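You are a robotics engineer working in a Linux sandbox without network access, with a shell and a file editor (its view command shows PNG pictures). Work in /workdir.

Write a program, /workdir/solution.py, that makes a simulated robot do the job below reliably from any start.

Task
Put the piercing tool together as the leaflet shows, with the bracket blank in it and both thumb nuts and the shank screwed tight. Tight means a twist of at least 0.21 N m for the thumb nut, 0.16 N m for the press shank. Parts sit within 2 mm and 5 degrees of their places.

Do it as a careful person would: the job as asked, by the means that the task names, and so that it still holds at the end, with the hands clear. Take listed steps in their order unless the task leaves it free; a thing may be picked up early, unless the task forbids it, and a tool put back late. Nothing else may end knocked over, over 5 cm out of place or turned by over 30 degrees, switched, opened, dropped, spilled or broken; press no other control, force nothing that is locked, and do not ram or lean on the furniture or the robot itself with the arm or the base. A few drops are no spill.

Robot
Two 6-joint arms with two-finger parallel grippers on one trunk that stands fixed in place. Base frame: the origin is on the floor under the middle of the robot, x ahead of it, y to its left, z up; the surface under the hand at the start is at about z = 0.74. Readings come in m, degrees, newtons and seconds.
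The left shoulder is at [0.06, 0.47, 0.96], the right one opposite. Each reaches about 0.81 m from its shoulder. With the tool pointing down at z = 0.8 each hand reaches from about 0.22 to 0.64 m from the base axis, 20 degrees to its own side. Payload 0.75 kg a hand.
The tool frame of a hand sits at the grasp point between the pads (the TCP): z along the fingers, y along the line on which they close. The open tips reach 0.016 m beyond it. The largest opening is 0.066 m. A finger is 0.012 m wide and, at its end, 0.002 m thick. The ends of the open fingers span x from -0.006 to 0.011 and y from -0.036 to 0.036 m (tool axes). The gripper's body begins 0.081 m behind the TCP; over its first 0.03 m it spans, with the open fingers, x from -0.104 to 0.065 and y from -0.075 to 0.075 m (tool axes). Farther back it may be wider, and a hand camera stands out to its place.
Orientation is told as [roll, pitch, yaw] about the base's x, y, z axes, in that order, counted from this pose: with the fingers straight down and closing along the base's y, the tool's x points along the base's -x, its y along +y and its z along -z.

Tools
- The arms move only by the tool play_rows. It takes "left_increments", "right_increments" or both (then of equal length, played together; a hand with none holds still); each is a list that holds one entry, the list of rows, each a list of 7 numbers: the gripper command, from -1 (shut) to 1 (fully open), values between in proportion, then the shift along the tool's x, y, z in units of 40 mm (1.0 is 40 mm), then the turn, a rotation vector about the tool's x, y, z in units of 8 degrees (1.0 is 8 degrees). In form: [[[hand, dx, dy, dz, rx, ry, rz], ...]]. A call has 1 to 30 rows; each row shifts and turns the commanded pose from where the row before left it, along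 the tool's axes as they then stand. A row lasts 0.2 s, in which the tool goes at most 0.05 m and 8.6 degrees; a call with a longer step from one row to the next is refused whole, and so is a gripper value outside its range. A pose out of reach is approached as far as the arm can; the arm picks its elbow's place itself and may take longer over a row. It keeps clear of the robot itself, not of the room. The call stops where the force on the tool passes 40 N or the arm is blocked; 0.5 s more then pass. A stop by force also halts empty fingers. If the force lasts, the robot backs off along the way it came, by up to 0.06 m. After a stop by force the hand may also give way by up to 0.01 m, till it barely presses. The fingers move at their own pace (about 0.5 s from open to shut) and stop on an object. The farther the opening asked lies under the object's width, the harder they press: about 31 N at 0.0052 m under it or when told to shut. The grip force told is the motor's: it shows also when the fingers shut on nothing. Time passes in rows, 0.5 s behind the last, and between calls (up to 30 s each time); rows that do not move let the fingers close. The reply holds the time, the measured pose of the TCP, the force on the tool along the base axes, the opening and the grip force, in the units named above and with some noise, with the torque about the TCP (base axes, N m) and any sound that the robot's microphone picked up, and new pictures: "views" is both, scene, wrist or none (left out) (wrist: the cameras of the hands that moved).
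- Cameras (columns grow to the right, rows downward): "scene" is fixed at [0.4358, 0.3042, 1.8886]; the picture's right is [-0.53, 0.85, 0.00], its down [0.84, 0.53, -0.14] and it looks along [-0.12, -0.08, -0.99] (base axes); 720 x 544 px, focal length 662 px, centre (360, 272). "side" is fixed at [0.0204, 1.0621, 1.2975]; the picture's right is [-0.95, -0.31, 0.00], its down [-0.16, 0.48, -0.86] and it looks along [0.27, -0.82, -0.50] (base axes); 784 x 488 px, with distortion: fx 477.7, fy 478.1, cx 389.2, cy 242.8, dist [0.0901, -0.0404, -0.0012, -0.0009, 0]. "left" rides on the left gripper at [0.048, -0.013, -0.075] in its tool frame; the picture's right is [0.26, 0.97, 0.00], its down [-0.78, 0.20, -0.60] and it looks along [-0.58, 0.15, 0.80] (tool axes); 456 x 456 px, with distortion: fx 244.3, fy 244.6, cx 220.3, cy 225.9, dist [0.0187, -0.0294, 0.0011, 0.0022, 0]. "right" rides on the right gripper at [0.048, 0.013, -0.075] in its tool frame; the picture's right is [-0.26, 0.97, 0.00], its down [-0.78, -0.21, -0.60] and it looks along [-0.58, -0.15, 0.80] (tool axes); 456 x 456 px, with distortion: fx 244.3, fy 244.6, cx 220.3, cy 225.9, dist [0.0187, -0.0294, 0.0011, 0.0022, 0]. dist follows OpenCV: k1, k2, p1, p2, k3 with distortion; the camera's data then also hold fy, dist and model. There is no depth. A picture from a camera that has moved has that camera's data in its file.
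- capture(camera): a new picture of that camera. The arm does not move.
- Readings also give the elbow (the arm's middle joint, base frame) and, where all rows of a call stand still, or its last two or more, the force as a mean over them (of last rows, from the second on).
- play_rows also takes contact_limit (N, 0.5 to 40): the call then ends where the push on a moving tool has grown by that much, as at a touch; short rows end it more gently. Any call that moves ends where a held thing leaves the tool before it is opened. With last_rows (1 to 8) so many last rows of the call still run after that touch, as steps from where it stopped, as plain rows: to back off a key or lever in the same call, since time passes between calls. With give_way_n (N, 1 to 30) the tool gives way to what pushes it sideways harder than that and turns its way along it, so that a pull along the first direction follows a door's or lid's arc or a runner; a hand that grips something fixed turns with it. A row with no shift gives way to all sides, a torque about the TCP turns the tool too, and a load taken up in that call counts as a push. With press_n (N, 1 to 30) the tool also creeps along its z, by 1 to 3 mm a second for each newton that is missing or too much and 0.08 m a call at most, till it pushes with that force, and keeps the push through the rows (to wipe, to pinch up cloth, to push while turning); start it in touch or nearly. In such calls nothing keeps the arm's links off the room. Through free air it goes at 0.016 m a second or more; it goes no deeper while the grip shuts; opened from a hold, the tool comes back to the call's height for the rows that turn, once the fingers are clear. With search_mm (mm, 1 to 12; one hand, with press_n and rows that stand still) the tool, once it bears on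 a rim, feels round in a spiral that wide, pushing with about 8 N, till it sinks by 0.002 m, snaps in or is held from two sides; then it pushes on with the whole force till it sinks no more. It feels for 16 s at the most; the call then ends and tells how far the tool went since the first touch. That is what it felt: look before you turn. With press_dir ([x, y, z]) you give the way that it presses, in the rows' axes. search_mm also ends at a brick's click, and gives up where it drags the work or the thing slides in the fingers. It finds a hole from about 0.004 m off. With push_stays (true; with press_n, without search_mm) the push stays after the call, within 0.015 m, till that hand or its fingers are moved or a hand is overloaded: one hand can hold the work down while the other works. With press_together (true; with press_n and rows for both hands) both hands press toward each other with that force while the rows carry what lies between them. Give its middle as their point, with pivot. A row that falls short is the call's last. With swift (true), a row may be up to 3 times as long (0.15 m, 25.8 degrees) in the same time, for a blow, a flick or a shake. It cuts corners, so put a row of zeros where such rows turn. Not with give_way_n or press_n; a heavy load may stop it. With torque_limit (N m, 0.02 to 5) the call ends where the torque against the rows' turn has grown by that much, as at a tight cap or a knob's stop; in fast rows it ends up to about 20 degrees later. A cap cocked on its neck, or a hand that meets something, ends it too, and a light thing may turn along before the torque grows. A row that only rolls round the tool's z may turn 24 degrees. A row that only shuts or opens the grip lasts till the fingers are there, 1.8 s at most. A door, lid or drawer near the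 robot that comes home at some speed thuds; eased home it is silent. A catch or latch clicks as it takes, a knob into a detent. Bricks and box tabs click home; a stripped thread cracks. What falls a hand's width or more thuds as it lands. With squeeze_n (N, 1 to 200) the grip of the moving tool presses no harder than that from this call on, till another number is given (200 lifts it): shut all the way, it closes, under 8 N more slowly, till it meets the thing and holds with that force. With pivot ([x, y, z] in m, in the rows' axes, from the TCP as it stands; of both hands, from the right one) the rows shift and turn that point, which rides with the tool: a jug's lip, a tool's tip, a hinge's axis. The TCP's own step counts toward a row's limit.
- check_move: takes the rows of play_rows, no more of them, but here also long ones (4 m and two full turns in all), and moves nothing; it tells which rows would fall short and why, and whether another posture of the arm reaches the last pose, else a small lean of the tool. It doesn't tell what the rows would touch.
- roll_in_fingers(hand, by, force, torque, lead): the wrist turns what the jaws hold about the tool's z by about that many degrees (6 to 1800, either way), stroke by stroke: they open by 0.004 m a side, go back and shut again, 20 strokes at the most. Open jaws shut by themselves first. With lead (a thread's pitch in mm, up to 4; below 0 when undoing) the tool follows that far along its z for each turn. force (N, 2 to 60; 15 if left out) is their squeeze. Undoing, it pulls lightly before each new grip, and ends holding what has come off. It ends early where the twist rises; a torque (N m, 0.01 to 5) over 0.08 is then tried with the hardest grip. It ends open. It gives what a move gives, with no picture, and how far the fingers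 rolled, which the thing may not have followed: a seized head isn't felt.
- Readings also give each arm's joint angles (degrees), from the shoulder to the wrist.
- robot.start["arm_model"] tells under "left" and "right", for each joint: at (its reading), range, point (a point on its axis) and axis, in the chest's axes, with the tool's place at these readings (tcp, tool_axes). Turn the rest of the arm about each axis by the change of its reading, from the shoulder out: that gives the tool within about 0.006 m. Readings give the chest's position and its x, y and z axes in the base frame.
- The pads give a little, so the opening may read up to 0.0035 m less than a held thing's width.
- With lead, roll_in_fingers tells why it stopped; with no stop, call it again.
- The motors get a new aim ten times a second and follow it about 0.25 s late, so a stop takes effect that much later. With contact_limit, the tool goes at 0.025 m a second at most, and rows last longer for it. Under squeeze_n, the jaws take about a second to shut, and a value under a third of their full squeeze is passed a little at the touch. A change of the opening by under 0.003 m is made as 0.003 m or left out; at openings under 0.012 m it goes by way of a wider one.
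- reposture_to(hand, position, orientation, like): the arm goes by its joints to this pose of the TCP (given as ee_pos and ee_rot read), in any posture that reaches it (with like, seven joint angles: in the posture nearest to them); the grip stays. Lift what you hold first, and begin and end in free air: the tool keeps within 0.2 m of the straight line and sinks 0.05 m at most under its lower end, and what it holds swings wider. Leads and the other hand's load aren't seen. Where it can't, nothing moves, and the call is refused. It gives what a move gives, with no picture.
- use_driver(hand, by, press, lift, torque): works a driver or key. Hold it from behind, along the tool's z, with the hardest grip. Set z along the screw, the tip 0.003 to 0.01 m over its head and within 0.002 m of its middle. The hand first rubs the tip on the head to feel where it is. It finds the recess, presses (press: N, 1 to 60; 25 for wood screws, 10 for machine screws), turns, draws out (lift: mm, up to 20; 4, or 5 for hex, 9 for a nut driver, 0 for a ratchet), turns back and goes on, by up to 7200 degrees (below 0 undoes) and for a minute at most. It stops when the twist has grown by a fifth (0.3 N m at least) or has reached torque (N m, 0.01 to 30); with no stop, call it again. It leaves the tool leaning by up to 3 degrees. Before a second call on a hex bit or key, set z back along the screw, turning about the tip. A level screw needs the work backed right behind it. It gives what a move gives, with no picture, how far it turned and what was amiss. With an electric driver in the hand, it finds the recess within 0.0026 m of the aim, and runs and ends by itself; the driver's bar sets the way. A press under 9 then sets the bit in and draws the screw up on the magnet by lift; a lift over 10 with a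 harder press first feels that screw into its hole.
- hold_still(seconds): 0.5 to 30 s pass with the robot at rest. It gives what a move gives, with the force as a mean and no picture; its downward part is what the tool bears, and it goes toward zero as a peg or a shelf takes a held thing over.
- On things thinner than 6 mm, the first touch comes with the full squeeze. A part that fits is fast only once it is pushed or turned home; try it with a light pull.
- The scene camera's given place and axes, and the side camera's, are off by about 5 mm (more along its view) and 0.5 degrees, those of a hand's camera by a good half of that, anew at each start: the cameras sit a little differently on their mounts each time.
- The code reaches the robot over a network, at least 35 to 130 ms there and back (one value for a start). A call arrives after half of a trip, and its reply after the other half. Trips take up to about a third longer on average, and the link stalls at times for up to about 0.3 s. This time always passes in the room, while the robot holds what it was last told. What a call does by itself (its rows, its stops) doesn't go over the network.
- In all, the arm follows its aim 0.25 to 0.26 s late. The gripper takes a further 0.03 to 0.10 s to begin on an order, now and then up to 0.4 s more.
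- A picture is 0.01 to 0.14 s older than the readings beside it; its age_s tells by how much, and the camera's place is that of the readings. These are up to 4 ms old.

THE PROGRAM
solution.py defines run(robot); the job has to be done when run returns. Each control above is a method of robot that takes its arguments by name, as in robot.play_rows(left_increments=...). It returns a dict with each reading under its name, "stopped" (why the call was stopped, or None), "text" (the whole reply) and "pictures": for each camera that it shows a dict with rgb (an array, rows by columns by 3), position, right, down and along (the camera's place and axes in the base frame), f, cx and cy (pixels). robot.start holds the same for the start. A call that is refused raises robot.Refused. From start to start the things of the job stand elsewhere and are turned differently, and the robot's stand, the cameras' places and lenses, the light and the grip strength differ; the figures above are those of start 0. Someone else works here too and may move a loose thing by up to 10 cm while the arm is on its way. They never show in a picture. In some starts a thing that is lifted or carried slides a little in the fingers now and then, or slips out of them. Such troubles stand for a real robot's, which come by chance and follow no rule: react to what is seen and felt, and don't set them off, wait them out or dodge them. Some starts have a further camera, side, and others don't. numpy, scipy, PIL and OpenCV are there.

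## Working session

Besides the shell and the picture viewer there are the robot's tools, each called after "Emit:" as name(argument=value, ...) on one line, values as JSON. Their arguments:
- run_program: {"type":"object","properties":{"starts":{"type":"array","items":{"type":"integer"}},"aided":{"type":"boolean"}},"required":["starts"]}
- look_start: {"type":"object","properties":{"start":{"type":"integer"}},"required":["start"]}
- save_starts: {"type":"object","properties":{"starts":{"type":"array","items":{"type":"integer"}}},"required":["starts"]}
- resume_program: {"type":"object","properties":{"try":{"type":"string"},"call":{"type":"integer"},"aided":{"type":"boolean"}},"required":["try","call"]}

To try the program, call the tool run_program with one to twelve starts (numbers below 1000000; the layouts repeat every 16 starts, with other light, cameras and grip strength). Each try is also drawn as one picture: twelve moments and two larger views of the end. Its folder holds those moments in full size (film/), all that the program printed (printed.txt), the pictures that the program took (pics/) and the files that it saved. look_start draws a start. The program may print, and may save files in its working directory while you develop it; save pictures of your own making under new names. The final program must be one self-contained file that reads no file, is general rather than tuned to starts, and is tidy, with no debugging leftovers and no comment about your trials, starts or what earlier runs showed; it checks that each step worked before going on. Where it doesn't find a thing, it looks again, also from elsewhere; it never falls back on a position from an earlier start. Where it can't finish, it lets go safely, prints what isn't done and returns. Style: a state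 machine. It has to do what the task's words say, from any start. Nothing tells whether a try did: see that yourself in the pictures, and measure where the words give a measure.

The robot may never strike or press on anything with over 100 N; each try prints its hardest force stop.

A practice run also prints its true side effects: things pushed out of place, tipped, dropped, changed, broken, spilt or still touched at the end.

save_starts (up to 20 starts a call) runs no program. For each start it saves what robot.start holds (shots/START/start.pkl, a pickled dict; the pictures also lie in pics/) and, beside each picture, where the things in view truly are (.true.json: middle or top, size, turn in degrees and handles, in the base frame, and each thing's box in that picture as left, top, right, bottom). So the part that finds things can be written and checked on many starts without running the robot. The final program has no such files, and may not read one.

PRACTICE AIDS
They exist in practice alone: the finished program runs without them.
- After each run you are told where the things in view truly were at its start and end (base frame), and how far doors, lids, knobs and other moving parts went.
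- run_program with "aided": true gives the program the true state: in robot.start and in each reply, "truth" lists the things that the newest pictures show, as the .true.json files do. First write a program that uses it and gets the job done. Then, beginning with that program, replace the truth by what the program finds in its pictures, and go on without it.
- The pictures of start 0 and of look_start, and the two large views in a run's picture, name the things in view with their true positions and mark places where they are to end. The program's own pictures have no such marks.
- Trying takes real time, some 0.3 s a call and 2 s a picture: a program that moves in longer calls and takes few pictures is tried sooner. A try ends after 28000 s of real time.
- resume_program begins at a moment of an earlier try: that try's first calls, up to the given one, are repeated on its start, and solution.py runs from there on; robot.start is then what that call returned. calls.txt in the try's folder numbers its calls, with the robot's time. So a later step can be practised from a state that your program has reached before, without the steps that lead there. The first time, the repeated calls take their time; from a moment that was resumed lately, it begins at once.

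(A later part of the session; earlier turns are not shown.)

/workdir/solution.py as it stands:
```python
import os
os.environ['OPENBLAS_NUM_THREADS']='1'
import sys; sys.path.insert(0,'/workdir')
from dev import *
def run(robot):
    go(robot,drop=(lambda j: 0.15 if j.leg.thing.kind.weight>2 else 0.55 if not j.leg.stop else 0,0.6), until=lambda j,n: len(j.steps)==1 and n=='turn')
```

```bash
cd /workdir; cat src/s80_job.py
```

```text
# ------------------------------------------------------------------ the job

PLATE_PLAY = spread_of(np.array([0.25, 0.25, 0]), np.array([0, 0, 0.2]))
SLIP = spread_of(np.array([2.5, 0.1, 3]), np.array([0.5, 7, 0.5]))
STIFF, TWIST_MARGIN = 0.15, 0.075  # N m: more than a free thread reads; the wrist's friction and the reading's noise
MOST_TRIES, MOST_MISSES, MOST_STROKES, MOST_STIFF_STROKES, MOST_EARLY_CARRIES = 14, 12, 80, 12, 10


class Job:
    """The state machine: each state is a method that returns the next state, or None at the end."""

    def __init__(self, robot):
        self.bench = Bench(robot)
        self.steps = list(STEPS)
        self.ready = self.giving_up = False
        self.leg = self.spin = self.shift = self.angle = self.earlier = self.fallen_poses = None
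        self.early_carries = 0
        self.begin_step()

    def begin_step(self):
        self.tries = self.searches = self.vain_looks = self.strokes = self.stiff_strokes = self.pulls = 0
        self.failures, self.misses = [], []
        self.placed = None

    def advance(self, state):
        try:
            return state()
        except (Trouble, self.bench.robot.Refused) as trouble:
            print("Trouble:", trouble)
            self.tries += 1
            if state in (self.pick, self.take, self.slide, self.set_down):
                self.failures.append(self.leg.tool)
            return self.recover if self.tries < MOST_TRIES + 4 else self.report

    # ---- looking around

    def clear_view(self, outward=90 * DEG):
        for hand in self.bench.hands:
            park(self.bench, hand, outward)
        return self.bench.look_from_above()

    def look_at(self, hand, point, distance, shunned=(), slant=0.0):
        """Takes the hand's camera to a view of the point, the other hand out of the way; None if it cannot get there."""
        T = viewpoint(self.bench, hand, point, distance, shunned, slant)
        if T is None:
            return None
        for other in self.bench.hands:
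            if other is not hand:
                park(self.bench, other)
        travel(self.bench, hand, T)
        return self.bench.look(hand)

    def sweep(self, distance, sought=None):
        """Looks with the hands' cameras at the parts of the table that count as unseen, till the sought kind turns up."""
        bench, tried, close = self.bench, np.zeros(MAP_SIZE, bool), distance < 0.3
        for _ in range(14):
            unseen = bench.unseen & ~tried & (cv2.dilate(bench.top.astype(np.uint8), disc(30 * MM)) > 0)
            for kind, margin in ((BASE, 10 * MM), (LEAFLET, 15 * MM)):
                if bench.first(kind):
                    unseen &= ~footprint(bench.first(kind), margin if close else 45 * MM)
            unseen = cv2.morphologyEx(unseen.astype(np.uint8), cv2.MORPH_OPEN, disc(10 * MM))
            area = unseen * cv2.GaussianBlur(unseen.astype(np.float32), (0, 0), 30) * (2 * np.pi * (30 * CELL) ** 2)
            if area.max() < (0.0002 if close else 0.002) or (sought and any(thing.kind is sought for thing in bench.things if thing.parent is bench.room)):
                break
            point = MAP_POINTS[np.unravel_index(area.argmax(), MAP_SIZE)].astype(float)
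            tried |= np.linalg.norm(MAP_POINTS - point, axis=2) < 60 * MM
            view = self.look_at(bench.hands[0 if point[1] > 0 else 1], point, distance)
            if view:
                if bench.first(BASE):
                    view.observe(bench.first(BASE))
                bench.survey(view)

    def find_base(self):
        """Finds the base and the leaflet: from above, with the arms in one stance after another, else with the hands' cameras."""
        bench = self.bench
        for outward in (90 * DEG, 20 * DEG, 55 * DEG):
            view = self.clear_view(outward)
            bench.start_afresh()
            bench.survey(view)
            if bench.first(BASE):
                break
        for kind in (LEAFLET, BASE):
            if not bench.first(kind):
                bench.unseen = WORK_AREA.copy()
                self.sweep((0.4, 0.33, 0.46)[self.tries % 3], kind)
        if not bench.first(BASE):
            raise Trouble("the base is not in sight")
        return self.calibrate

    def calibrate(self):
        """Learns the errors of the arms and their cameras from several sights of the base."""
        bench, base = self.bench, self.bench.first(BASE)
        for hand in reversed(bench.hands):
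            poses, sights = [], 0
            for distance in (0.3, 0.26, 0.22, 0.28, 0.24):
                view = sights < 3 and self.look_at(hand, base.middle, distance + 0.015 * (self.tries % 3), poses)
                if view:
                    poses.append(hand.pose)
                    view.observe_fingers()
                    if view.observe(base, least_share=PLAINLY_SEEN):
                        sights += 1
                        if bench.first(LEAFLET):
                            view.observe(bench.first(LEAFLET))
            if sights < 2:
                raise Trouble("the " + hand.side + " camera does not see the base where it should")
        return self.take_stock

    def take_stock(self):
        bench = self.bench
        view = self.clear_view()
        view.observe(bench.first(BASE))
        bench.clear_map()
        bench.survey(view)
        self.sweep(0.3)
        if any(self.surplus(step.kind) < 0 for step in self.steps if step.kind not in TWINS):
            self.look_again([thing for thing in bench.loose() if self.surplus(thing.kind) > 0 and thing.kind.shape.radius < 40 * MM], 0.22)
        self.ready = True
        self.begin_step()
        return self.choose

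    def surplus(self, kind):
        """How many more of the kind are thought to lie on the table than are still needed."""
        return sum(thing.kind is kind for thing in self.bench.loose()) - sum(step.kind is kind for step in self.steps)

    def look_again(self, doubtful, distance, sought=None):
        """Looks from near by at the doubtful things, and at whatever was odd or hidden."""
        bench = self.bench
        odd = cv2.morphologyEx(bench.strange.astype(np.uint8), cv2.MORPH_OPEN, disc(2 * MM))
        bench.unseen |= WORK_AREA & (cv2.dilate(odd, disc(25 * MM)) > 0)
        for thing in doubtful:
            bench.unseen |= footprint(thing, 25 * MM)
            bench.forget(thing)
        self.sweep(distance, sought)

    def search(self):
        """Looks for a missing part: first among the spare things, then among all that it may be taken for, then everywhere."""
        bench, kind = self.bench, self.steps[0].kind
        self.searches += 1
        if self.searches > 4:
            return self.give_up
        doubtful = [thing for thing in bench.loose() if thing.kind.shape.radius < 2.5 * kind.shape.radius]
        spare = [thing for thing in doubtful if self.surplus(thing.kind) > 0]
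        for thing in spare:
            if TWINS.get(thing.kind) is kind and not thing.examined:
                thing.kind, thing.rest = kind, kind.rests[0]
                return self.choose
        if self.searches > 2:
            bench.unseen = WORK_AREA.copy()
        again = [thing for thing in bench.loose() if thing.kind is kind or thing in (spare if self.searches == 1 else doubtful)]
        self.look_again(again, (0.2, 0.18, 0.27, 0.22)[self.searches - 1] + 0.9 * kind.shape.radius, kind)
        return self.choose

    def find_fallen(self):
        """Looks from three sides at where the lost part may have fallen, and keeps the pose that the views bear out best."""
        bench, poses = self.bench, []
        guesses = [Guess(bench, self.earlier[0], *start) for start in self.fallen_poses]
        middle, radius = guesses[0].middle, guesses[0].kind.shape.radius
        first, second = bench.hands if (middle[1] > 0) == (self.vain_looks == 1) else bench.hands[::-1]
        try:
            for hand, slant in ((first, 15), (first, 35), (first, 35), (second, 15), (second, 35), (second, 35)):
                view = len(poses) < 3 and self.look_at(hand, middle, 0.14 + radius, poses, slant * DEG)
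                if view:
                    poses.append(hand.pose)
                    self.watch_tool(view)
                    for guess in guesses:
                        guess.weigh(view)
                    guesses.sort(key=lambda guess: -guess.worth)
                    while len(guesses) > 60 // len(poses):
                        bench.belief.remove(guesses.pop())
            if guesses[0].borne_out:
                guesses.pop(0).adopt(bench)
                self.vain_looks = 0
        finally:
            for guess in guesses:
                bench.belief.remove(guess)
        return self.choose

    # ---- getting a part

    def choose(self):
        if not self.steps:
            return self.finish
        bench, step = self.bench, self.steps[0]
        if self.tries >= MOST_TRIES:
            return self.give_up
        view = self.clear_view()
        lost = not (self.leg and self.leg.thing in bench.things or any(thing.fallen for thing in bench.loose()))
        if lost and self.earlier and self.vain_looks < 2:
            self.vain_looks += 1
            self.fallen_poses = fallen_poses(bench, view, *self.earlier)
            if self.fallen_poses:
                return self.find_fallen
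        bench.survey(view)
        self.leg = self.early_leg()
        if self.leg:
            self.early_carries += 1
        else:
            self.tries += 1
            legs = [Planner(bench, thing, step, self.failures).first_leg() for thing in bench.loose() if thing.kind is step.kind]
            self.leg = min(filter(None, legs), key=lambda leg: (not leg.thing.fallen, leg.cost), default=None)
        if self.leg and not (self.earlier and self.earlier[0] is self.leg.thing.kind):
            self.earlier = self.leg.thing.kind, view.picture
        return self.pick if self.leg else self.search

    def early_leg(self):
        """A carry that takes a later step's part out of a place where the growing tool would bar the way to it."""
        for thing in self.bench.loose() if self.early_carries < MOST_EARLY_CARRIES else []:
            due = next((k for k, step in enumerate(self.steps) if step.kind is thing.kind), 0)
            leg = due and Planner(self.bench, thing, self.steps[due], self.failures, self.steps[:due]).early_leg()
            if leg:
                return leg
        return None

    def pick(self):
        bench, leg = self.bench, self.leg
        hand, thing, grip = leg.hand, leg.thing, leg.grip
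        expected, kind = leg.tool, thing.kind
        hand.set_opening(WIDEST)
        travel(bench, hand, raised(expected, LOOK_RISE))
        view = bench.look(hand)
        view.observe(bench.first(BASE))
        near = [other for other in bench.loose() if length(other.middle - thing.middle) < other.kind.shape.radius + 90 * MM]
        if not bench.examine(view, thing):
            self.failures.append(expected)
            for other in near:
                if not other.examined:
                    bench.forget(other)
            bench.survey(view)
            return self.choose
        for other in near:
            if other is not thing:
                view.observe(other)
        if (thing.kind is not kind or length(between(expected, leg.tool)[3:]) > 30 * DEG
                or np.isinf(Planner(bench, thing, self.steps[0]).table_costs(hand.side, leg.tool[None], grip)[0])):
            return self.choose
        hand.set_opening(grip.to_take + 3 * MM * bool(leg.skew))
        above = raised(leg.tool, 20 * MM)
        glide(hand, above)
        if not settle(hand, above, 2 * MM) and miss(hand, above)[2] < -2.5 * MM:
            return self.let_be
        return self.slide if isinstance(grip, Press) else self.take

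    def take(self):
        hand, thing, grip = self.leg.hand, self.leg.thing, self.leg.grip
        if lower(hand, self.leg.tool, 10 * MM, 5) < 3 * MM and self.bench.look(hand).observe(thing):
            settle(hand, raised(self.leg.tool, -0.5 * MM), 1.2 * MM, 1.2 * MM)
            hand.set_opening(0)
            if hand.grips(grip.width):
                self.take_into_hand()
                return self.drag if grip is thing.kind.ends else self.lift
            hand.set_opening(grip.to_take + 3 * MM * bool(self.leg.skew))
        return self.let_be

    def let_be(self):
        """Draws back from a part that the fingers did not get round."""
        hand, thing = self.leg.hand, self.leg.thing
        self.failures.append(self.leg.tool)
        hand.bias = np.zeros(6)
        glide(hand, raised(hand.pose, LOOK_RISE))
        if thing.fallen:
            self.bench.forget(thing)
        else:
            thing.lay(self.bench.room, thing.rest, thing.place, 4, 5)
        return self.choose

    def slide(self):
        """Presses the fingertips on a part that no grip can get at, and slides it into the open."""
        bench, leg = self.bench, self.leg
        hand, thing = leg.hand, leg.thing
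        bench.look(hand).observe(thing)
        settle(hand, raised(leg.tool, 5 * MM), 0.8 * MM, 2 * MM)
        way = way_into_the_open(bench, hand, thing)
        lower(hand, raised(leg.tool, -9 * MM), 3 * MM, 3)
        pressing = raised(hand.pose, -4 * hand.softness())
        hand.follow([hand.reading_at(shifted(pressing, share * way)) for share in np.linspace(0, 1, 8)], 3 * MM)
        hand.bias = np.zeros(6)
        glide(hand, raised(hand.pose, LOOK_RISE))
        hand.set_opening(WIDEST)
        bench.forget(thing)
        bench.survey(bench.look(hand))
        return self.choose

    def take_into_hand(self):
        """The fingers have shut: they have centred the part and laid it square to themselves."""
        leg = self.leg
        hand, thing, spot = leg.hand, leg.thing, carry(leg.grasp, leg.grip.pad)
        local = thing.seen_from(hand)[0] @ leg.spin
        R = rot_exp(np.cross(local[:3, :3] @ leg.grasp[:3, 1], [0, 1, 0])) @ local[:3, :3]
        local = pose(R, carry(local, spot) * [1, 0, 1] - R @ spot)
        thing.put(hand, local, carried_spread(lever(local[:3, 3] - leg.grip.pad), spread_of(np.array([0.6, 0.3, 0.6]), np.array([1, 2, 1]))))
        hand.hold(thing)
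        self.vain_looks = 0

    def watch_held(self, view):
        """Sees how the part now sits in the fingers."""
        thing = view.hand.held
        pivot = lever(thing.local[:3, 3] - self.leg.grip.pad)
        thing.loosen(carried_spread(pivot, spread_of(0.05, 0.15)))
        return any(view.observe(thing, carried_spread(pivot, scale * SLIP)) for scale in (1, 6))

    def drag(self):
        hand, thing = self.leg.hand, self.leg.thing
        drag_nearer(self.bench, hand, shoulder_load(hand.joints, hand.payload) - 1.5)
        thing.lay(self.bench.room, thing.rest, thing.place, 4, 5)
        self.let_go(35 * MM)
        return self.choose

    def lift(self):
        hand = self.leg.hand
        for limit in (LIFTING_LIMIT, LIFTING_LIMIT - 0.6, LIFTING_LIMIT - 1.2):
< truncated lines 311-350 >
....room, leg.stop[0], leg.stop[0].place_of(hand.pose @ inverse(leg.hold)), *((4, 5) if leg.pivoted else (1.5, 2)))
        self.let_go(35 * MM)
        return self.give_up if self.giving_up else self.choose

    # ---- fitting it

    @property
    def seat(self):
        return self.bench.seat_of(self.steps[0])

    def tool_over_seat(self, height):
        return raised(self.seat @ self.spin, height) @ inverse(self.leg.thing.local)

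    def watch_tool(self, view):
        """Sees where the base and the larger parts on it are from here; the plates have some play."""
        base = self.bench.first(BASE)
        view.observe(base)
        for thing in self.bench.things:
            if thing.parent is base and thing is not self.placed and thing.kind in (DIE_PLATE, PUNCH_PLATE, TOP_PLATE, NUT):
                thing.loosen(PLATE_PLAY * (thing.kind is not NUT))
                view.observe(thing)

    def bring(self):
        bench, hand, thing, step = self.bench, self.leg.hand, self.leg.thing, self.steps[0]
        costs = Planner(bench, thing, step).seat_costs(hand.side, self.leg.grip, inverse(thing.local)[None], -1 * MM)[0]
        if np.isinf(costs.min()):
            raise Trouble("the " + thing.kind.name + " cannot be brought to its seat as it is held")
        self.spin, self.misses = spins(thing.kind, True)[costs.argmin()], []
        travel(bench, hand, shifted(self.tool_over_seat(step.entry + HOVER), step.outside * self.seat[:3, 0]))
        return self.line_up

    def line_up(self):
        hand, step = self.leg.hand, self.steps[0]
        if len(self.misses) >= MOST_MISSES:
            raise Trouble("the " + step.name + " does not go in")
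        self.shift, sights = likeliest_hole(self.misses), 0
        for _ in range(3):
            view = self.bench.look(hand)
            self.watch_tool(view)
            sights += self.watch_held(view)
            if self.leg.pivoted:
                raise Trouble("the " + step.kind.name + " has turned in the fingers")
            goal = shifted(self.tool_over_seat(step.entry + 3 * MM), self.shift)
            near = length(miss(hand, goal)[:2]) < 2.5 * MM and length(miss(hand, goal)) < 5 * MM
            settle(hand, goal, 0.5 * MM, 2 * MM)
            if near and sights:
                break
        if not sights:
            raise Trouble("the " + step.kind.name + " is not seen in the fingers")
        return self.insert

    def insert(self):
        """Lowers the part into its guide, and sees that it went in rather than gave way in the fingers."""
        hand, thing, step = self.leg.hand, self.leg.thing, self.steps[0]
        depth, before = min(5 * MM, step.entry - step.drop), thing.local
        left = lower(hand, shifted(self.tool_over_seat(step.entry - depth), self.shift), 3 * MM, thing.kind.weight + 4)
        self.watch_held(self.bench.look(hand))
        corners = thing.kind.shape.corners
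        given = (carry(hand.pose @ thing.local, corners) - carry(hand.pose @ before, corners))[:, 2].max()
        if step.torque:
            return self.start_thread
        return self.back_off if left + max(given - 1.5 * MM, 0) >= 2 * MM or self.leg.pivoted else self.push_home

    def push_home(self):
        hand, weight, drop = self.leg.hand, self.leg.thing.kind.weight, self.steps[0].drop
        if lower(hand, self.tool_over_seat(drop + 2 * MM), 10 * MM, weight + 8) >= 2 * MM:
            return self.back_off
        left = lower(hand, self.tool_over_seat(drop or -5 * MM), 3.5 * MM, weight + 3)
        return self.release if left < (2 if drop else 7) * MM else self.back_off

    def back_off(self):
        hand, step = self.leg.hand, self.steps[0]
        landed = -miss(hand, self.tool_over_seat(step.entry))
        if abs(landed[2]) < 3 * MM:
            self.bench.note_touch(self.leg.thing, self.bench.fitted(step.host), landed[2] + 0.5 * MM)
        self.misses.append(landed)
        glide(hand, raised(hand.pose, max(0, -landed[2]) + 5 * MM), 6 * MM)
        return self.line_up

    def leave_on_seat(self, height, off=np.zeros(6)):
        base, self.placed = self.bench.first(BASE), self.leg.thing
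        spread = spread_of(np.array([0.6, 0.6, 0.15 + height / MM]), np.array([0.1, 0.1, 0.4]))
        self.placed.put(base, inverse(base.pose) @ raised(nudged(self.seat, off), height), spread)
        self.leg.hand.hold(None)

    def release(self):
        self.leave_on_seat(0)
        self.let_go(self.steps[0].entry + HOVER)
        return self.check

    # ---- screwing it down

    def tool_on_screw(self, angle):
        """The tool's pose on the part, turned clockwise about the screw's axis."""
        return raised(self.seat @ self.spin @ pose(rot_z(-angle)), 3.5 * MM) @ self.leg.grasp

    def swing_to(self, angle):
        """Turns the hand about the screw: by the wrist alone if the tool is upright, else with the whole arm."""
        hand, start, self.angle = self.leg.hand, self.angle, angle
        if tilt_of(self.leg.grasp) < 1 * DEG:
            return hand.roll(angle - start)
        angles = np.linspace(start, angle, int(abs(angle - start) / (8 * DEG)) + 2)
        path, bias = np.array([hand.reading_at(self.tool_on_screw(angle)) for angle in angles]), hand.bias
        stopped = hand.follow(path[1:] + (hand.joints - path[0]) * (hand.grip < -0.9))
        hand.bias = bias
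        return stopped

    def start_thread(self):
        """Turns the part onto its thread and tries it with a light pull, before the fingers let go of it."""
        hand, thing = self.leg.hand, self.leg.thing
        lower(hand, self.tool_over_seat(0), 3 * MM, thing.kind.weight + 3)
        landed = -miss(hand, self.tool_over_seat(self.steps[0].entry))
        self.angle = self.pulls = self.stiff_strokes = 0
        self.swing_to(min(120 * DEG, room_to_turn(self.bench, hand, self.tool_on_screw, thing)[1]))
        if comes_up(hand, 3):
            self.misses.append(landed)
            glide(hand, raised(hand.pose, max(0, -landed[2]) + 3 * MM), 6 * MM)
            return self.line_up
        self.leave_on_seat(4 * MM)
        return self.turn

    def turn(self):
        """One stroke, in bits that get short as the twist rises; it ends before slipping fingers can creep off the part."""
        hand, grip = self.leg.hand, self.leg.grip
        needed = self.steps[0].torque + TWIST_MARGIN + 0.1 * np.sin(tilt_of(hand.pose))
        start, end, peak = self.angle, room_to_turn(self.bench, hand, self.tool_on_screw, self.placed)[1], 0.0
        while self.angle < end - 1 * DEG and peak < needed and hand.grips(grip.width + 1 * MM):
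            if self.swing_to(min(end, self.angle + (8 if peak > STIFF or self.stiff_strokes else 20) * DEG)):
                break
            if hand.twist > STIFF:
                peak = max(peak, hand.twist - 0.07)
                hand.rest(3)
                peak = max(peak, hand.twist)
            if peak > STIFF:
                end = min(end, self.angle + 40 * DEG)
            elif self.angle - start > 45 * DEG:
                self.pulls = self.stiff_strokes = 0
        self.strokes += 1
        self.stiff_strokes += peak > STIFF
        self.pulls += peak >= needed
        done = self.pulls >= 2 or self.stiff_strokes >= MOST_STIFF_STROKES or self.strokes % MOST_STROKES == 0
        slipped_off = hand.opening < grip.width - 6 * MM
        if not slipped_off:
            hand.set_opening(grip.to_take)
        if done or slipped_off:
            self.leave_screw()
            return self.check if done else self.return_to_screw
        return self.regrip

    def leave_screw(self):
        glide(self.leg.hand, raised(self.leg.hand.pose, 30 * MM), 8 * MM)

    def regrip(self):
        hand, grip = self.leg.hand, self.leg.grip
        start, end = room_to_turn(self.bench, hand, self.tool_on_screw, self.placed)
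        hand.relax()
        if self.swing_to(max(start, end - 90 * DEG) if self.stiff_strokes else start):
            raise Trouble("the hand does not turn back")
        self.watch_tool(self.bench.look(hand))
        goal = self.tool_on_screw(self.angle)
        if length(miss(hand, goal)) < 9 * MM:
            settle(hand, goal, (1.2 if self.stiff_strokes else 1.8) * MM, 2.2 * MM, 8)
            hand.set_opening(0)
            if hand.grips(grip.width):
                hand.relax()
                return self.turn
            hand.set_opening(grip.to_take)
        raise Trouble("the fingers miss the " + self.placed.kind.name)

    def reach_round_placed(self, height, opening):
        """Brings the open fingers down round the part, which sits that high over its seat; returns the way left."""
        hand, step = self.leg.hand, self.steps[0]

        def tool(rise):
            return raised(self.seat @ self.spin, height + rise) @ self.leg.grasp

        hand.set_opening(opening)
        travel(self.bench, hand, shifted(tool(30 * MM), step.outside * self.seat[:3, 0]))
        self.watch_tool(self.bench.look(hand))
        settle(hand, tool(30 * MM if step.torque else 14 * MM), 1.5 * MM, 3 * MM)
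        return lower(hand, tool(0), 10 * MM if step.torque else 5 * MM, 5)

    def return_to_screw(self):
        self.angle = 0
        if self.reach_round_placed(3.5 * MM, self.leg.grip.to_take) > 4 * MM:
            raise Trouble("the fingers land on the " + self.placed.kind.name)
        return self.regrip

    # ---- checking, recovering and ending

    def check(self):
        """Measures how the part sits; looks again from other sides before it calls that wrong."""
        bench, hand, thing, step = self.bench, self.leg.hand, self.placed, self.steps[0]
        poses, off, is_bush = [], None, thing.kind is BUSH
        for spread in (spread_of(np.array([1.2, 1.2, 2]), 2), spread_of(np.array([2, 2, 5]), 5), spread_of(np.array([4, 4, 9]), 8)):
            view = self.look_at(hand, thing.middle + 10 * MM * UP * is_bush, 0.12 + 0.6 * thing.kind.shape.radius, poses, 45 * DEG)
            if view:
                poses.append(hand.pose)
                self.watch_tool(view)
                if is_bush and view.shows_bore(self.seat):
                    return self.next_step(np.zeros(6))
                if view.observe(thing, spread):
                    off = between(self.seat, thing.pose)
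                    if not is_bush and length(off[:2]) < 2 * MM and -2.8 * MM < off[2] < 2.2 * MM and tilt_of(thing.pose) < 4 * DEG:
                        if step.torque and self.pulls < 2:
                            break
                        return self.next_step(off * [1, 1, 0, 0, 0, not thing.kind.round])
        self.tries += 1
        if self.tries > MOST_TRIES:
            return self.give_up
        if off is not None and step.torque and length(off[:2]) < 2.5 * MM:
            self.pulls, self.stiff_strokes = min(self.pulls, 1), min(self.stiff_strokes, 1)
            return self.return_to_screw
        if off is not None and length(off[:2]) > 15 * MM:
            return self.lose_placed
        return self.take_back

    def next_step(self, off):
        self.leave_on_seat(0, off)
        self.steps.pop(0)
        self.begin_step()
        return self.choose

    def take_back(self):
        """Takes a part that sits wrong, or is not seen, off its seat; if the fingers find nothing there, it has fallen."""
        hand, thing, grip, step = self.leg.hand, self.placed, self.leg.grip, self.steps[0]
        height = np.clip(between(self.seat, thing.pose)[2], step.drop, step.entry)
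        self.reach_round_placed(height, min(grip.to_take + 4 * MM, WIDEST))
        hand.set_opening(max(grip.width - 8 * MM, 0))
        if hand.opening < grip.width - 4.5 * MM:
            self.let_go(step.entry + HOVER)
            return self.lose_placed
        thing.put(hand, inverse(self.leg.grasp), carried_spread(lever(inverse(self.leg.grasp)[:3, 3] - grip.pad), SLIP))
        hand.hold(thing)
        self.placed = None
        if not comes_up(hand, 4):
            return self.release
        glide(hand, raised(hand.pose, step.entry - height + HOVER), 5 * MM)
        self.watch_held(self.bench.look(hand))
        self.leg.stop = Planner(self.bench, thing, step, self.failures).way_out(self.leg)
        return self.set_down

    def lose_placed(self):
        self.bench.forget(self.placed)
        self.placed = None
        return self.choose

    def recover(self):
        """Gets the hands into free air, and a part that is still held back onto the table."""
        bench = self.bench
        for hand in bench.hands:
            hand.rest()
            thing = hand.held
            if thing and hand.opening < self.leg.grip.width - 5 * MM:
                if self.leg.stop is None and length((thing.pose - self.seat)[:2, 3]) < 8 * MM:
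                    self.leave_on_seat(0)
                else:
                    bench.forget(thing)
                    hand.hold(None)
            if not hand.held and hand.grip < 0 and self.leg:
                hand.set_opening(self.leg.grip.to_let_go)
            hand.bias = np.zeros(6)
            if any(Route(bench, hand).rise() for _ in range(2)):
                hand.guess_aim()
                hand.reset_aim()
            elif hand.held:
                return self.leave_here
            if hand.held:
                self.leg.stop = Planner(bench, thing, self.steps[0], self.failures).way_out(self.leg)
                return self.set_down
        if self.giving_up or self.tries > MOST_TRIES:
            return self.give_up
        return self.check if self.placed else self.choose if self.ready else self.find_base

    def leave_here(self):
        """Lowers a part that the arm cannot raise till it rests, and lets go of it."""
        hand, thing = self.leg.hand, self.leg.thing
        height = carry(thing.pose, thing.kind.shape.corners)[:, 2].min() - TABLE
        hand.bias = np.zeros(6)
        lower(hand, raised(hand.pose, -height - 5 * MM), 6 * MM, thing.kind.weight + 3)
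        if length((thing.pose - self.seat)[:2, 3]) < 15 * MM:
            return self.release
        thing.lay(self.bench.room, thing.rest, thing.place, 6, 8)
        self.let_go(35 * MM)
        return self.give_up if self.giving_up else self.choose

    def give_up(self):
        self.giving_up = True
        return self.recover if any(hand.held for hand in self.bench.hands) else self.finish

    def finish(self):
        for hand in self.bench.hands:
            park(self.bench, hand)
        return self.report

    def report(self):
        if self.steps:
            print("Not done:", ", ".join(step.name for step in self.steps))
        else:
            print("The piercing tool is together, with the nuts and the shank tight.")


def footprint(thing, margin):
    mask = np.zeros(MAP_SIZE, np.uint8)
    fill_hull(mask, (carry(thing.pose, thing.kind.shape.corners)[:, :2] - MAP_CORNER) / CELL)
    return cv2.dilate(mask, disc(margin)) > 0


def run(robot):
    job = Job(robot)
    state = job.find_base
    while state:
        state = job.advance(state)
```

```bash
cd /workdir; sed -n 305,352p src/s80_job.py; sed -n 108,135p src/s60_bench.py; cat rs.py; cat mk.py; cat lf.sh
```

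```text
        self.let_go(35 * MM)
        return self.choose

    def lift(self):
        hand = self.leg.hand
        for limit in (LIFTING_LIMIT, LIFTING_LIMIT - 0.6, LIFTING_LIMIT - 1.2):
            if shoulder_load(hand.joints, hand.payload) > limit:
                drag_nearer(self.bench, hand, limit - 0.2)
            start = hand.pose
            glide(hand, raised(start, 16 * MM), 5 * MM)
            if hand.pose[2, 3] - start[2, 3] > 7 * MM:
                break
            hand.bias = np.zeros(6)
            glide(hand, start)
        else:
            raise Trouble("the " + hand.held.kind.name + " does not come off the table")
        if not self.watch_held(self.bench.look(hand)):
            raise Trouble("the " + hand.held.kind.name + " is not seen in the fingers")
        return self.set_down if self.leg.stop else self.bring

    def let_go(self, rise):
        hand = self.leg.hand
        hand.set_opening(self.leg.grip.to_let_go)
        hand.hold(None)
        hand.rest()
        glide(hand, raised(hand.pose, rise), 8 * MM)

    def set_down(self):
        bench, leg = self.bench, self.leg
        hand, thing = leg.hand, leg.thing
        planner = Planner(bench, thing, self.steps[0])
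        if np.isinf(planner.stop_pose(leg, leg.stop)[0]):
            leg.stop = planner.way_out(leg)
        goal = planner.stop_pose(leg, leg.stop)[1]

        def over_table(height):
            T = goal @ leg.hold
            return raised(T, TABLE + height - carry(T @ thing.local, thing.kind.shape.corners)[:, 2].min())

        travel(bench, hand, over_table(15 * MM))
        view = bench.look(hand)
        view.observe(bench.first(BASE))
        self.watch_held(view)
        glide(hand, over_table(6 * MM))
        lower(hand, raised(goal @ leg.hold, -6 * MM), 4 * MM, thing.kind.weight + 3)
        thing.lay(bench.room, leg.stop[0], leg.stop[0].place_of(hand.pose @ inverse(leg.hold)), *((4, 5) if leg.pivoted else (1.5, 2)))
        self.let_go(35 * MM)
        return self.give_up if self.giving_up else self.choose
            unmoved = self.fit(thing)
            if unmoved and unmoved.share >= least_share and unmoved.explained > outline.explained - 8:
                outline = unmoved
            else:
                thing.loosen(jump)
        self.accept(thing, outline, thing.kind.roughness)
        return True

    def shows_bore(self, seat):
        """Whether the dark bore of a bush is where it is when that sits home; its rim alone looks like that of the empty seat."""
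        grid = np.arange(-30, 31) * 0.25 * MM
        face = np.dstack([*np.meshgrid(grid, grid), np.full((61, 61), BUSH.shape.corners[:, 2].max())])
        light = np.log(self.picture.sample(self.picture.tones[..., 0], self.picture.project(carry(inverse(self.camera.pose) @ seat, face))) + 8)
        light, steps = cv2.blur(light, (7, 7)), np.round(ring(0, 0, 0, 18, 10)[:, :2]).astype(int)
        contrast = np.min([np.roll(light, step, (0, 1)) for step in steps], 0) - light
        return contrast[np.hypot(*np.meshgrid(grid, grid)) < 1.3 * MM].max() > 0.5

    def observe_fingers(self):
        """Learns how the camera sits on the hand."""
        fingers, roughness = Frame(self.hand, np.eye(4), np.zeros((6, 6))), spread_of(0.15, 0.1)
        expected, rows = fingers.seen_from(self.camera)
        outline = fit_outline(self.picture, self.fingers[0][0], expected,
                              carried_spread(rows, self.belief.spread) + roughness, self._hiding([]))
        if outline and outline.share > 0.5:
            self.accept(fingers, outline, roughness)
        self.belief.remove(fingers)


# rs.py RUN CALL [earlier view id, kind name]: prepares a resume at the first checkpoint at or after CALL
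import sys,glob,os,subprocess
run,call=sys.argv[1],int(sys.argv[2])
C=sorted((int(os.path.basename(f)[1:].split('_')[0]),os.path.getmtime(f),f) for f in glob.glob(f'/workdir/runs/{run}/w/c*.pk'))
n,_,f=next(c for c in C if c[0]>=call)
hook=''
if len(sys.argv)>4: hook=f"    job.earlier=({sys.argv[4]},view_at('{run}',{sys.argv[3]})[1].picture)\n"
until=os.environ.get('UNTIL',"len(j.steps)<N[0]")
subprocess.run(['python','mk.py',f"resume='{f}',hook=hook,until=lambda j,n:{until},"+os.environ.get('MORE',''),f"N=[0]\ndef hook(job):\n    N[0]=len(job.steps)\n"+hook])
print(n,os.path.basename(f))
import sys,build
build.build('/workdir/core.py')
open('/workdir/solution.py','w').write("import os\nos.environ['OPENBLAS_NUM_THREADS']='1'\nimport sys; sys.path.insert(0,'/workdir')\nfrom dev import *\n"+(sys.argv[2]+'\n' if len(sys.argv)>2 else '')+"def run(robot):\n    go(robot,"+(sys.argv[1] if len(sys.argv)>1 else '')+")\n")
#!/bin/bash
# lf.sh RUN from to : short log
awk -v a=${2:-0} -v b=${3:-99999} '{n=substr($1,2)+0; if(n>=a&&n<=b)print}' runs/$1/log.txt | grep -v "  move\|see.* base\|see.* die plate\|truth\|roll\|mean\|STATE \(line_up\|insert\|push_home\|release\|regrip\|turn\|lift\|take \|bring\|back_off\)" | sed 's/ cpu [0-9]*//; s/ [0-9]*s\]/]/; s/   */ /g' | cut -c1-130
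```

```bash
cd /workdir; cat dev.py; ls runs | tail -20; df -h /workdir | tail -1
```

```text
"""development wrapper: logs, overlays, checkpoints"""
import sys,os,pickle,time,traceback,io,glob
sys.path.insert(0,'/workdir')
import core
from core import *
np.set_printoptions(precision=1,suppress=True,linewidth=200)
U=np.array([1e3]*3+[1/DEG]*3)
class G: calls=0; t=0; log=None; views=[]; n=0; job=None; truth=None; rec=[]
def log(*a):
    s=' '.join(str(x) for x in a)
    if G.log: G.log.write(f'[{G.calls} {G.t:.0f}s] {s}\n');G.log.flush()
    else: print(s)
class Proxy:
    def __init__(s,r): s._r=r;s.start=r.start;s.Refused=r.Refused
    def __getattr__(s,n):
        f=getattr(s._r,n)
        def g(**k):
            G.calls+=1;o=f(**k);G.t=o.get('t',G.t)
            ex=[l for l in o['text'].split('\n') if not l.startswith(('t:','left_','right_','chest','left joints','right joints')) and l.strip()]
            ex=[l for l in ex if 'as much as was asked' not in l and 'stops so far' not in l]
            if ex and n!='capture': log('   reply',n,ex)
            if o.get('truth'): G.truth=o['truth']
            return o
        return g
CONST={}
def consts():
    for k in core.KINDS:
        CONST['k'+k.name]=k
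        for i,g in enumerate(k.grips+[k.ends]):
            if g: CONST[f'g{k.name}{i}']=g
        for i,r in enumerate(k.rests): CONST[f'r{k.name}{i}']=r
    for i,s in enumerate(core.STEPS): CONST[f's{i}']=s
consts();IDS={id(v):k for k,v in CONST.items()}
class Pk(pickle.Pickler):
    def persistent_id(s,o):
        if isinstance(o,Proxy) or getattr(o,'is_robot',0) is True: return 'robot'
        if isinstance(o,dict) and 'text' in o and 'stopped' in o: return 'reply'
        if isinstance(o,Picture):
            if not hasattr(o,'file'):
                o.file=f'/workdir/store/{int(o.rgb.astype(int).sum())}.pk';pickle.dump((o.data,cv2.imencode('.png',o.rgb.astype(np.uint8))[1]),open(o.file,'wb'))
            return ('p',o.file)
        if isinstance(o,np.ndarray) and o.shape==MAP_SIZE and o.dtype==bool: return ('m',np.packbits(o).tobytes())
        return IDS.get(id(o))
def save(o,f):
    import zlib;b=io.BytesIO();Pk(b).dump(o);open(f,'wb').write(zlib.compress(b.getvalue(),1))
def load(f,robot=None):
    import zlib
    class Un(pickle.Unpickler):
        def persistent_load(s,p):
            if isinstance(p,tuple) and p[0]=='p':
                d,png=pickle.load(open(p[1],'rb'));o=Picture(dict(d,rgb=cv2.imdecode(png,1)));o.file=p[1];return o
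            if isinstance(p,tuple): return np.unpackbits(np.frombuffer(p[1],np.uint8))[:MAP_SIZE[0]*MAP_SIZE[1]].reshape(MAP_SIZE)>0
            return robot if p=='robot' else getattr(robot,'start',None) if p=='reply' else CONST[p]
    return Un(io.BytesIO(zlib.decompress(open(f,'rb').read()))).load()
def wrap(owner,name):
    def deco(g):
        f=getattr(owner,name);setattr(owner,name,lambda *a,**k:g(f,*a,**k))
    return deco
@wrap(Picture,'__init__')
def _(f,p,d):
    f(p,d);p.data={k:v for k,v in d.items() if k!='rgb'}
@wrap(View,'__init__')
def _(f,v,*a):
    f(v,*a);v.id=G.calls;v.marks=[];flush();G.views=[v]
    if G.log and G.job: save((G.job,v.hand.side if v.hand else 'scene',v.picture.data,cv2.imencode('.png',v.picture.rgb.astype(np.uint8))[1]),f'w/v{v.id}.pk')
def overlay(v):
    a=cv2.resize(v.picture.rgb[:,:,::-1].astype(np.uint8),None,fx=2,fy=2,interpolation=cv2.INTER_CUBIC)
    a=cv2.LUT(a,(255*(np.arange(256)/255)**.75).astype(np.uint8))
    for o in v.marks:
        for p,fd in zip(o.pixels,o.found):
            x,y=np.round(2*p+.5).astype(int)
            if 0<=x<a.shape[1]-1 and 0<=y<a.shape[0]-1: a[y:y+2,x:x+2]=(0,255,0) if fd>.4 else (0,0,255)
    cv2.putText(a,str(v.id),(8,30),0,1,(0,255,255),2);return a
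def flush():
    for v in G.views:
        if G.log: cv2.imwrite(f'w/o{v.id}.jpg',overlay(v),[cv2.IMWRITE_JPEG_QUALITY,92])
    G.views=[]
@wrap(View,'fit')
def _(f,v,thing,*a,**k):
    o=f(v,thing,*a,**k);v.last=o;v.first=getattr(v,'first',None) or o;return o
@wrap(View,'accept')
def _(f,v,fr,o,r,**k):
    v.taken=o;f(v,fr,o,r,**k)
@wrap(View,'observe')
def _(f,v,thing,*a,**k):
    E=thing.seen_from(v.camera)[0];v.first=v.taken=None;r=f(v,thing,*a,**k);o=v.taken or v.first
    if o:
        v.marks.append(o);R=(v.hand.pose[:3,:3].T if isinstance(thing.parent,Hand) else np.eye(3))@v.camera.pose[:3,:3]
        log(f'   see{v.id} {thing.kind.name} {r} {o.share:.2f} n{o.spans.sum():.0f} d{length(o.deviation):.1f}'+' JUMP'*bool(o.jumped),axes_change(R)@between(E,o.pose)*U)
    return r
def tname(t):
    x,y,a=t.place;return f"{t.kind.name.replace('piercing ','').replace('brass ','').replace('thumb ','').replace('wooden ','').replace('bracket ','').replace('press ','')}{'~%.0f z%.0f'%(tilt_of(t.pose)/DEG,(t.middle[2]-TABLE)*1e3) if t.fallen else '/'*t.kind.rests.index(t.rest)}({x*1e3:.0f},{y*1e3:.0f}"+(f",{a/DEG:.0f})" if t.rest.period else ")")
@wrap(Bench,'survey')
def _(f,b,v,*a,**k):
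    old=list(b.things);t0=time.process_time();r=f(b,v,*a,**k)
    log(f'   survey{v.id} {time.process_time()-t0:.1f}s +',' '.join(tname(t) for t in b.things if t not in old),'-',' '.join(tname(t) for t in old if t not in b.things));return r
@wrap(Planner,'_cheapest_leg')
def _(f,p,*a,**k):
    l=f(p,*a,**k)
    log(f'   plan {tname(p.thing)}',l and f"{l.hand.side} {'' if l.grip is p.kind.grip else 'OTHER '}{'SKEW '*bool(l.skew)}lean {np.arctan2(-l.grasp[0,2],-l.grasp[2,2])/DEG:.0f} cost {l.cost:.1f} stop {l.stop and (p.kind.rests.index(l.stop[0]),np.array(l.stop[1])*[1e3,1e3,1/DEG])}");return l
@wrap(Arm,'follow')
def _(f,h,path,*a,**k):
    q0=h.joints;r=f(h,path,*a,**k);T=tool_at(h.side,path[-1]);d=length(T[:3,3]-tool_at(h.side,q0)[:3,3])
    G.rec.append(dict(call=G.calls,side=h.side,q0=q0,goal=path[-1],q=h.joints,aim=h.aim,bias=h.bias.copy(),heading=h.heading,k=k,a=a,r=r,f=h.force))
    log(f'   move {h.side[0]} {d*1e3:.1f} off',between(T,h.read_pose)*U,'F',h.force,'b',h.bias/DEG,*k.values(),r[:18] if r else '');return r
@wrap(Arm,'set_opening')
def _(f,h,o,**k):
    r=f(h,o,**k);log(f'   grip {h.side[0]} {o*1e3:.1f} -> {h.opening*1e3:.1f}',h.reply[h.side+'_grasp_force'],k or '');return r
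@wrap(Job,'swing_to')
def _(f,j,a):
    a0=j.angle;r=f(j,a);h=j.leg.hand;e=h.pose[:3,:3].T@miss(h,j.tool_on_screw(a))*1e3
    log(f'   roll {(a-a0)/DEG:.0f} -> {a/DEG:.0f} tw {h.twist:.2f} o {h.opening*1e3:.1f}',e,r or '');return r
@wrap(Arm,'rest')
def _(f,h,rows=1,**k):
    r=f(h,rows,**k)
    if rows==3: log(f'   mean {h.twist:.2f}')
    return r
@wrap(Job,'begin_step')
def _(f,j):
    t=getattr(j,'placed',None)
    if t and j.steps is not None:
        s=STEPS[len(STEPS)-len(j.steps)-1];S=j.bench.fitted(s.host).pose@s.seat
        log(f'DONE {s.name} tries {j.tries} misses {len(j.misses)} strokes {j.strokes}',between(S,t.pose)[:3]*1e3,f'tilt {tilt_of(t.pose)/DEG:.1f}')
    f(j)
@wrap(Job,'watch_held')
def _(f,j,v):
    r=f(j,v);t=v.hand.held
    if G.truth:
        T=G.truth['things'] if isinstance(G.truth,dict) else G.truth
        c=[x for x in T if x['name']==t.kind.name and length(t.middle-x['centre'])<.04]
        ref=[(x,o) for x in T for o in j.bench.things if o.parent is j.bench.first(BASE) and o.kind in(PUNCH_PLATE,TOP_PLATE) and x['name']==o.kind.name]
        if c: log('   truth tilt',c[0]['tilt'],f'mine {tilt_of(t.pose)/DEG:.1f} err',(t.middle-c[0]['centre'])*1e3,*[('ref',(o.middle-x['centre'])*1e3) for x,o in ref[:1]])
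    return r
@wrap(Bench,'note_touch')
def _(f,b,t,h,g):
    log(f'   touch {t.kind.name} {g*1e3:.1f}');f(b,t,h,g)
G.drop=None;G.state='';G.dropped=[];G.watch=None
@wrap(Arm,'follow')
def _(f,h,path,*a,**k):
    j=G.job
    if G.drop and h.held and G.state in('bring','set_down') and not a and len(j.steps) not in G.dropped:
        G.dropped.append(len(j.steps));rng,p,lo=G.drop
        if rng.random()<(p(j) if callable(p) else p):
            plan=h._rows_along(h._timed(path,36*MM))[:30];n=int(len(plan)*(lo+(1-lo)*rng.random()));rows=[list(r[0]) for r in plan[:n+3]]
            for r in rows[n:]: r[0]=float(min(1,2*(h.opening+.014)/WIDEST-1))
            h.play(rows);h.aim=plan[len(rows)-1][1];G.watch=h.held.kind.name
            at=carry(inverse(j.bench.first(BASE).pose),carry(tool_at(h.side,plan[min(n,len(plan)-1)][2])@h.held.local,h.held.kind.shape.middle))
            log('DROP',G.watch,f'row {n}/{len(plan)}',at*1e3);h.rest(2);h.set_opening(0);return 'dropped'
    return f(h,path,*a,**k)
@wrap(Bench,'look_from_above')
def _(f,b):
    v=f(b)
    if G.watch and G.truth:
        T=G.truth['things'] if isinstance(G.truth,dict) else G.truth;B=inverse(b.first(BASE).pose)
        log('LANDED',G.watch,*[f"{carry(B,np.array(x['centre']))*1e3} t{x.get('tilt',0):.0f}" for x in T if x['name']==G.watch]);G.watch=None
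    return v
@wrap(core,'fallen_poses')
def _(f,b,v,k,e):
    t0=time.process_time();P=f(b,v,k,e);B=inverse(b.first(BASE).pose)
    log(f'   fallen{v.id} {k.name} {len(P)} {time.process_time()-t0:.1f}s',*[f"{carry(B@T,k.shape.middle)*1e3}t{tilt_of(T)/DEG:.0f}" for T,_ in P[:3]]);return P
@wrap(Guess,'adopt')
def _(f,t,b):
    f(t,b);log(f"   adopt {carry(inverse(b.first(BASE).pose),t.middle)*1e3}t{tilt_of(t.pose)/DEG:.0f} odds {t.odds}",np.array(t.shares)*100)
def _print(*a):
    log('PRINT',*a)
    if 'dropped' not in str(a): print(f'[{G.calls}]',' '.join(map(str,a))[:70])
core.print=_print
def go(robot,resume=None,until=None,first=None,hook=None,drop=None):
    if drop: G.drop=(np.random.default_rng(int(abs(robot.start['pictures']['scene']['rgb'].astype(int).sum()))),*drop)
    os.makedirs('w',exist_ok=True);G.log=open('log.txt','w');R=Proxy(robot)
    if resume:
        job,name,G.calls=load(resume,R);name=first or name
        for k,v in dict(ready=True,early_carries=0,giving_up=False,searches=0,strokes=0,pulls=0,stiff_strokes=0,angle=0,failures=[],misses=[],placed=None,earlier=None,guesses=None,vain_looks=0).items(): job.__dict__.setdefault(k,v)
        for h in job.bench.hands:
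            if h.side+'_joint angles' in robot.start: h.note(robot.start)
    else: job,name=Job(R),'find_base'
    G.job=job;state=getattr(job,name)
    if hook: hook(job)
    try:
        while state:
            G.state=name=state.__name__;save((job,name,G.calls),f'w/c{G.calls}_{name}.pk')
            log('STATE',name,job.steps[0].name if job.steps else '',f'cpu {time.process_time():.0f}')
            if until and until(job,name): break
            state=job.advance(state) if hasattr(job,'advance') else state()
    except Exception as e:
        log('EXC',traceback.format_exc());print('EXC',repr(e)[:200],traceback.format_exc().split('\n')[-4].strip()[:90])
    finally:
        flush();pickle.dump(G.rec,open('rec.pkl','wb'))
        print('end',name,job.steps[0].name if job.steps else 'ALL',f'calls {G.calls} t {G.t:.0f} cpu {time.process_time():.0f}')

class FakeRobot:
    is_robot=True;start=None
def view_at(run,n):
    """the job and the view as they were at picture n of a run"""
    job,side,d,png=load(f'/workdir/runs/{run}/w/v{n}.pk',FakeRobot());b=job.bench;d['rgb']=cv2.imdecode(png,1)
    return job,View(b,b.scene_camera if side=='scene' else b.hands[SIDES.index(side)].camera,Picture(d))
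037_start60
037_start61
037_start63
038_start64
038_start65
038_start67
038_start69
038_start71
038_start73
039_start69
040_start64
041_start64
042_start67
043_start18
044_start83
044_start84
044_start85
044_start88
044_start89
044_start91
/dev/vda        252G  8.2G   73G  11% /
```

```bash
cd /workdir; sed -i 's/< 1.3 \* MM\].max() > 0.5/< 1.3 * MM].max() > 0.8/' src/s60_bench.py; grep -n "1.3 \* MM\]" src/s60_bench.py; ./lf.sh 044_start83 95 135 | head -40; python rs.py 044_start83 114
```

```text
123:        return contrast[np.hypot(*np.meshgrid(grid, grid)) < 1.3 * MM].max() > 0.8
[95] STATE check die bush on the right
[97] see97 die bush True 0.71 n91 d2.0 [ 0.9 0.8 1.6 -1.1 3.1 -0. ]
[99] see99 die bush True 0.80 n124 d2.1 JUMP [-3.8 0. 4.4 -0.4 -1.3 0. ]
[101] see101 die bush True 0.68 n84 d3.9 [ 3.2 0.2 -3.8 -0.1 -3.4 -1.5]
[101] STATE take_back die bush on the right
[102] grip l 29.0 -> 29.0 0.0 
[110] grip l 8.0 -> 8.0 0.1 
[111] grip l 23.0 -> 23.0 0.1 
[113] STATE lose_placed die bush on the right
[113] STATE choose die bush on the right
[117] LANDED die bush [-7.7 57.8 8. ] t90 [-160.5 -110.3 6.8] t0
[117] fallen117 die bush 100 0.4s [-6.3 55.7 12. ]t45 [-6.8 55.8 10. ]t60 [-6.3 55.7 12. ]t45
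[117] STATE find_fallen die bush on the right
[120] see120 die bush True 0.56 n158 d1.0 [ 1. 0.3 -2.3 0.4 -2.3 0.3]
[120] fitfallen120 2.5s [-5.8 58.7 1. ]t64
[122] see122 die bush False 0.34 n127 d0.9 [ 0.3 -0. -0.9 0.1 -0. 0.1]
[122] see122 die bush True 0.68 n148 d0.4 [-0.2 -0. -0.3 -0.4 1.5 -0.4]
[122] fitfallen122 2.7s [-4.6 55. -1.5]t84
[125] see125 die bush False 0.37 n148 d5.6 [ 2.1 0.6 3.8 -0.4 1.8 0.1]
[125] see125 die bush True 0.70 n147 d1.0 [ 0.6 0.2 -0.2 0.9 -3.7 -0.6]
[125] fitfallen125 2.7s [-7.3 57.4 2.6]t86
[128] see128 die bush True 0.90 n100 d4.1 [ 0.5 -1.6 3.3 -0.7 1.6 0.2]
[128] STATE choose die bush on the right
[132] survey132 0.2s + - 
[132] plan die bush(328,267) left lean 3 cost 2.8 stop None
[132] plan die bush~87 z6(493,109,13) None
[132] plan die bush~87 z6(493,109,13) left OTHER lean -107 cost 103.5 stop None
[132] STATE pick die bush on the right
[133] grip l 66.0 -> 65.6 0.2 
117 c117_find_fallen.pk
```

```bash
cd /workdir; ls runs/044_start83/w | grep "^c1[01]"; python rs.py 044_start83 113; cat solution.py
```

```text
c101_take_back.pk
c113_choose.pk
c113_lose_placed.pk
c117_find_fallen.pk
113 c113_lose_placed.pk
import os
os.environ['OPENBLAS_NUM_THREADS']='1'
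import sys; sys.path.insert(0,'/workdir')
from dev import *
N=[0]
def hook(job):
    N[0]=len(job.steps)

def run(robot):
    go(robot,resume='/workdir/runs/044_start83/w/c113_lose_placed.pk',hook=hook,until=lambda j,n:len(j.steps)<N[0],)
```

Emit:
resume_program(try="044_start83", call=113, aided=true)

```text
start 83: the program ran to its end; ended at 560 s after 134 calls; force stops 0; side effects: none; picture: runs/045_start83/film.png
truly, at the start (base frame, m): die plate middle [0.301, 0.131, 0.759], turned -122.0 degrees; bracket blank middle [0.371, 0.57, 0.75], turned 103.0 degrees; punch plate middle [0.521, 0.128, 0.745], turned -78.0 degrees; top plate middle [0.487, -0.212, 0.753], turned -94.0 degrees; die bush middle [0.548, 0.343, 0.747], turned -177.0 degrees; brass spacer middle [0.254, 0.277, 0.75], turned 62.0 degrees; die spring middle [0.492, 0.445, 0.759], turned 156.0 degrees; piercing punch middle [0.371, -0.053, 0.745], turned -71.0 degrees; die bush middle [0.326, 0.265, 0.747], turned -112.0 degrees; brass spacer middle [0.447, 0.283, 0.75], turned 70.0 degrees; die spring middle [0.401, 0.288, 0.759], turned -31.0 degrees; piercing punch middle [0.675, -0.182, 0.745], turned 8.0 degrees; thumb nut middle [0.265, -0.035, 0.747], turned 95.0 degrees; thumb nut middle [0.305, -0.171, 0.747], turned -42.0 degrees; press shank middle [0.602, -0.143, 0.753], turned 77.0 degrees; leaflet middle [0.664, 0.135, 0.883], turned -89.0 degrees
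truly, at the end (base frame, m): die plate middle [0.436, 0.105, 0.777], turned -90.0 degrees; bracket blank middle [0.371, 0.57, 0.75], turned 103.0 degrees; punch plate middle [0.521, 0.128, 0.745], turned -79.0 degrees; top plate middle [0.487, -0.212, 0.753], turned -94.0 degrees; die bush middle [0.487, 0.155, 0.748], turned -88.0 degrees; brass spacer middle [0.254, 0.277, 0.75], turned 62.0 degrees; die spring middle [0.492, 0.445, 0.759], turned 156.0 degrees; piercing punch middle [0.371, -0.053, 0.745], turned -71.0 degrees; die bush middle [0.435, 0.063, 0.765], turned 171.0 degrees; brass spacer middle [0.447, 0.283, 0.75], turned 70.0 degrees; die spring middle [0.401, 0.288, 0.759], turned -31.0 degrees; piercing punch middle [0.675, -0.182, 0.745], turned 8.0 degrees; thumb nut middle [0.265, -0.035, 0.747], turned 95.0 degrees; thumb nut middle [0.305, -0.171, 0.747], turned -42.0 degrees; press shank middle [0.602, -0.143, 0.753], turned 77.0 degrees; leaflet middle [0.664, 0.135, 0.883], turned -89.0 degrees
end choose die bush on the left calls 247 t 560 cpu 35
```

```bash
cd /workdir; ./lf.sh 045_start83 | grep -v "grip \|see" | head -60
```

```text
[113] STATE lose_placed die bush on the right
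[113] STATE choose die bush on the right
[117] fallen117 die bush 112 0.5s [-6.8 55.6 10.5]t45 [-6.8 55.6 10.3]t60 [-6.8 55.6 10.3]t60
[117] STATE find_fallen die bush on the right
[125] adopt [-5.8 57.6 8.1]t90 odds 1.15 [53.1 55.5 78.4]
[125] STATE choose die bush on the right
[129] survey129 0.2s + - 
[129] plan die bush(328,267) left lean 3 cost 2.8 stop None
[129] plan die bush~90 z8(493,109,14) None
[129] plan die bush~90 z8(493,109,14) left OTHER lean -90 cost 103.2 stop None
[129] STATE pick die bush on the right
[135] STATE slide die bush on the right
[145] survey145 0.2s + - 
[145] STATE choose die bush on the right
[149] fallen149 die bush 112 0.4s [-24.8 53.2 9.6]t75 [-24.8 53.2 9.6]t75 [-24.8 53.2 9.6]t75
[149] STATE find_fallen die bush on the right
[157] STATE choose die bush on the right
[161] fallen161 die bush 112 0.5s [-24.3 53.1 10.5]t60 [-24.5 53.1 9.6]t75 [-24.9 53.2 8. ]t90
[161] STATE find_fallen die bush on the right
[168] adopt [-24.6 53.7 8. ]t90 odds 1.15 [78.3 67.7 72.8]
[168] STATE choose die bush on the right
[172] survey172 0.2s + - 
[172] plan die bush(328,267) left lean 3 cost 2.8 stop None
[172] plan die bush~90 z8(489,128,17) None
[172] plan die bush~90 z8(489,128,17) left OTHER lean -111 cost 104.3 stop None
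[172] STATE pick die bush on the right
[179] STATE slide die bush on the right
[193] survey193 0.2s + - 
[193] STATE choose die bush on the right
[197] fallen197 die bush 112 0.5s [-48.7 52.3 10.7]t45 [-48.9 52.4 9.6]t75 [-48.7 52.3 10.5]t60
[197] STATE find_fallen die bush on the right
[205] STATE choose die bush on the right
[209] fallen209 die bush 112 0.4s [-49. 52.2 10.5]t60 [-48.9 52.2 10.7]t45 [-49. 52.2 10.5]t60
[209] STATE find_fallen die bush on the right
[216] STATE choose die bush on the right
[220] survey220 0.2s + - 
[220] plan die bush(328,267) left lean 3 cost 2.8 stop None
[220] STATE pick die bush on the right
[245] STATE check die bush on the right
[247] DONE die bush on the right tries 6 misses 0 strokes 0 [-0. -0. 0.] tilt 0.1
[247] STATE choose die bush on the left
```

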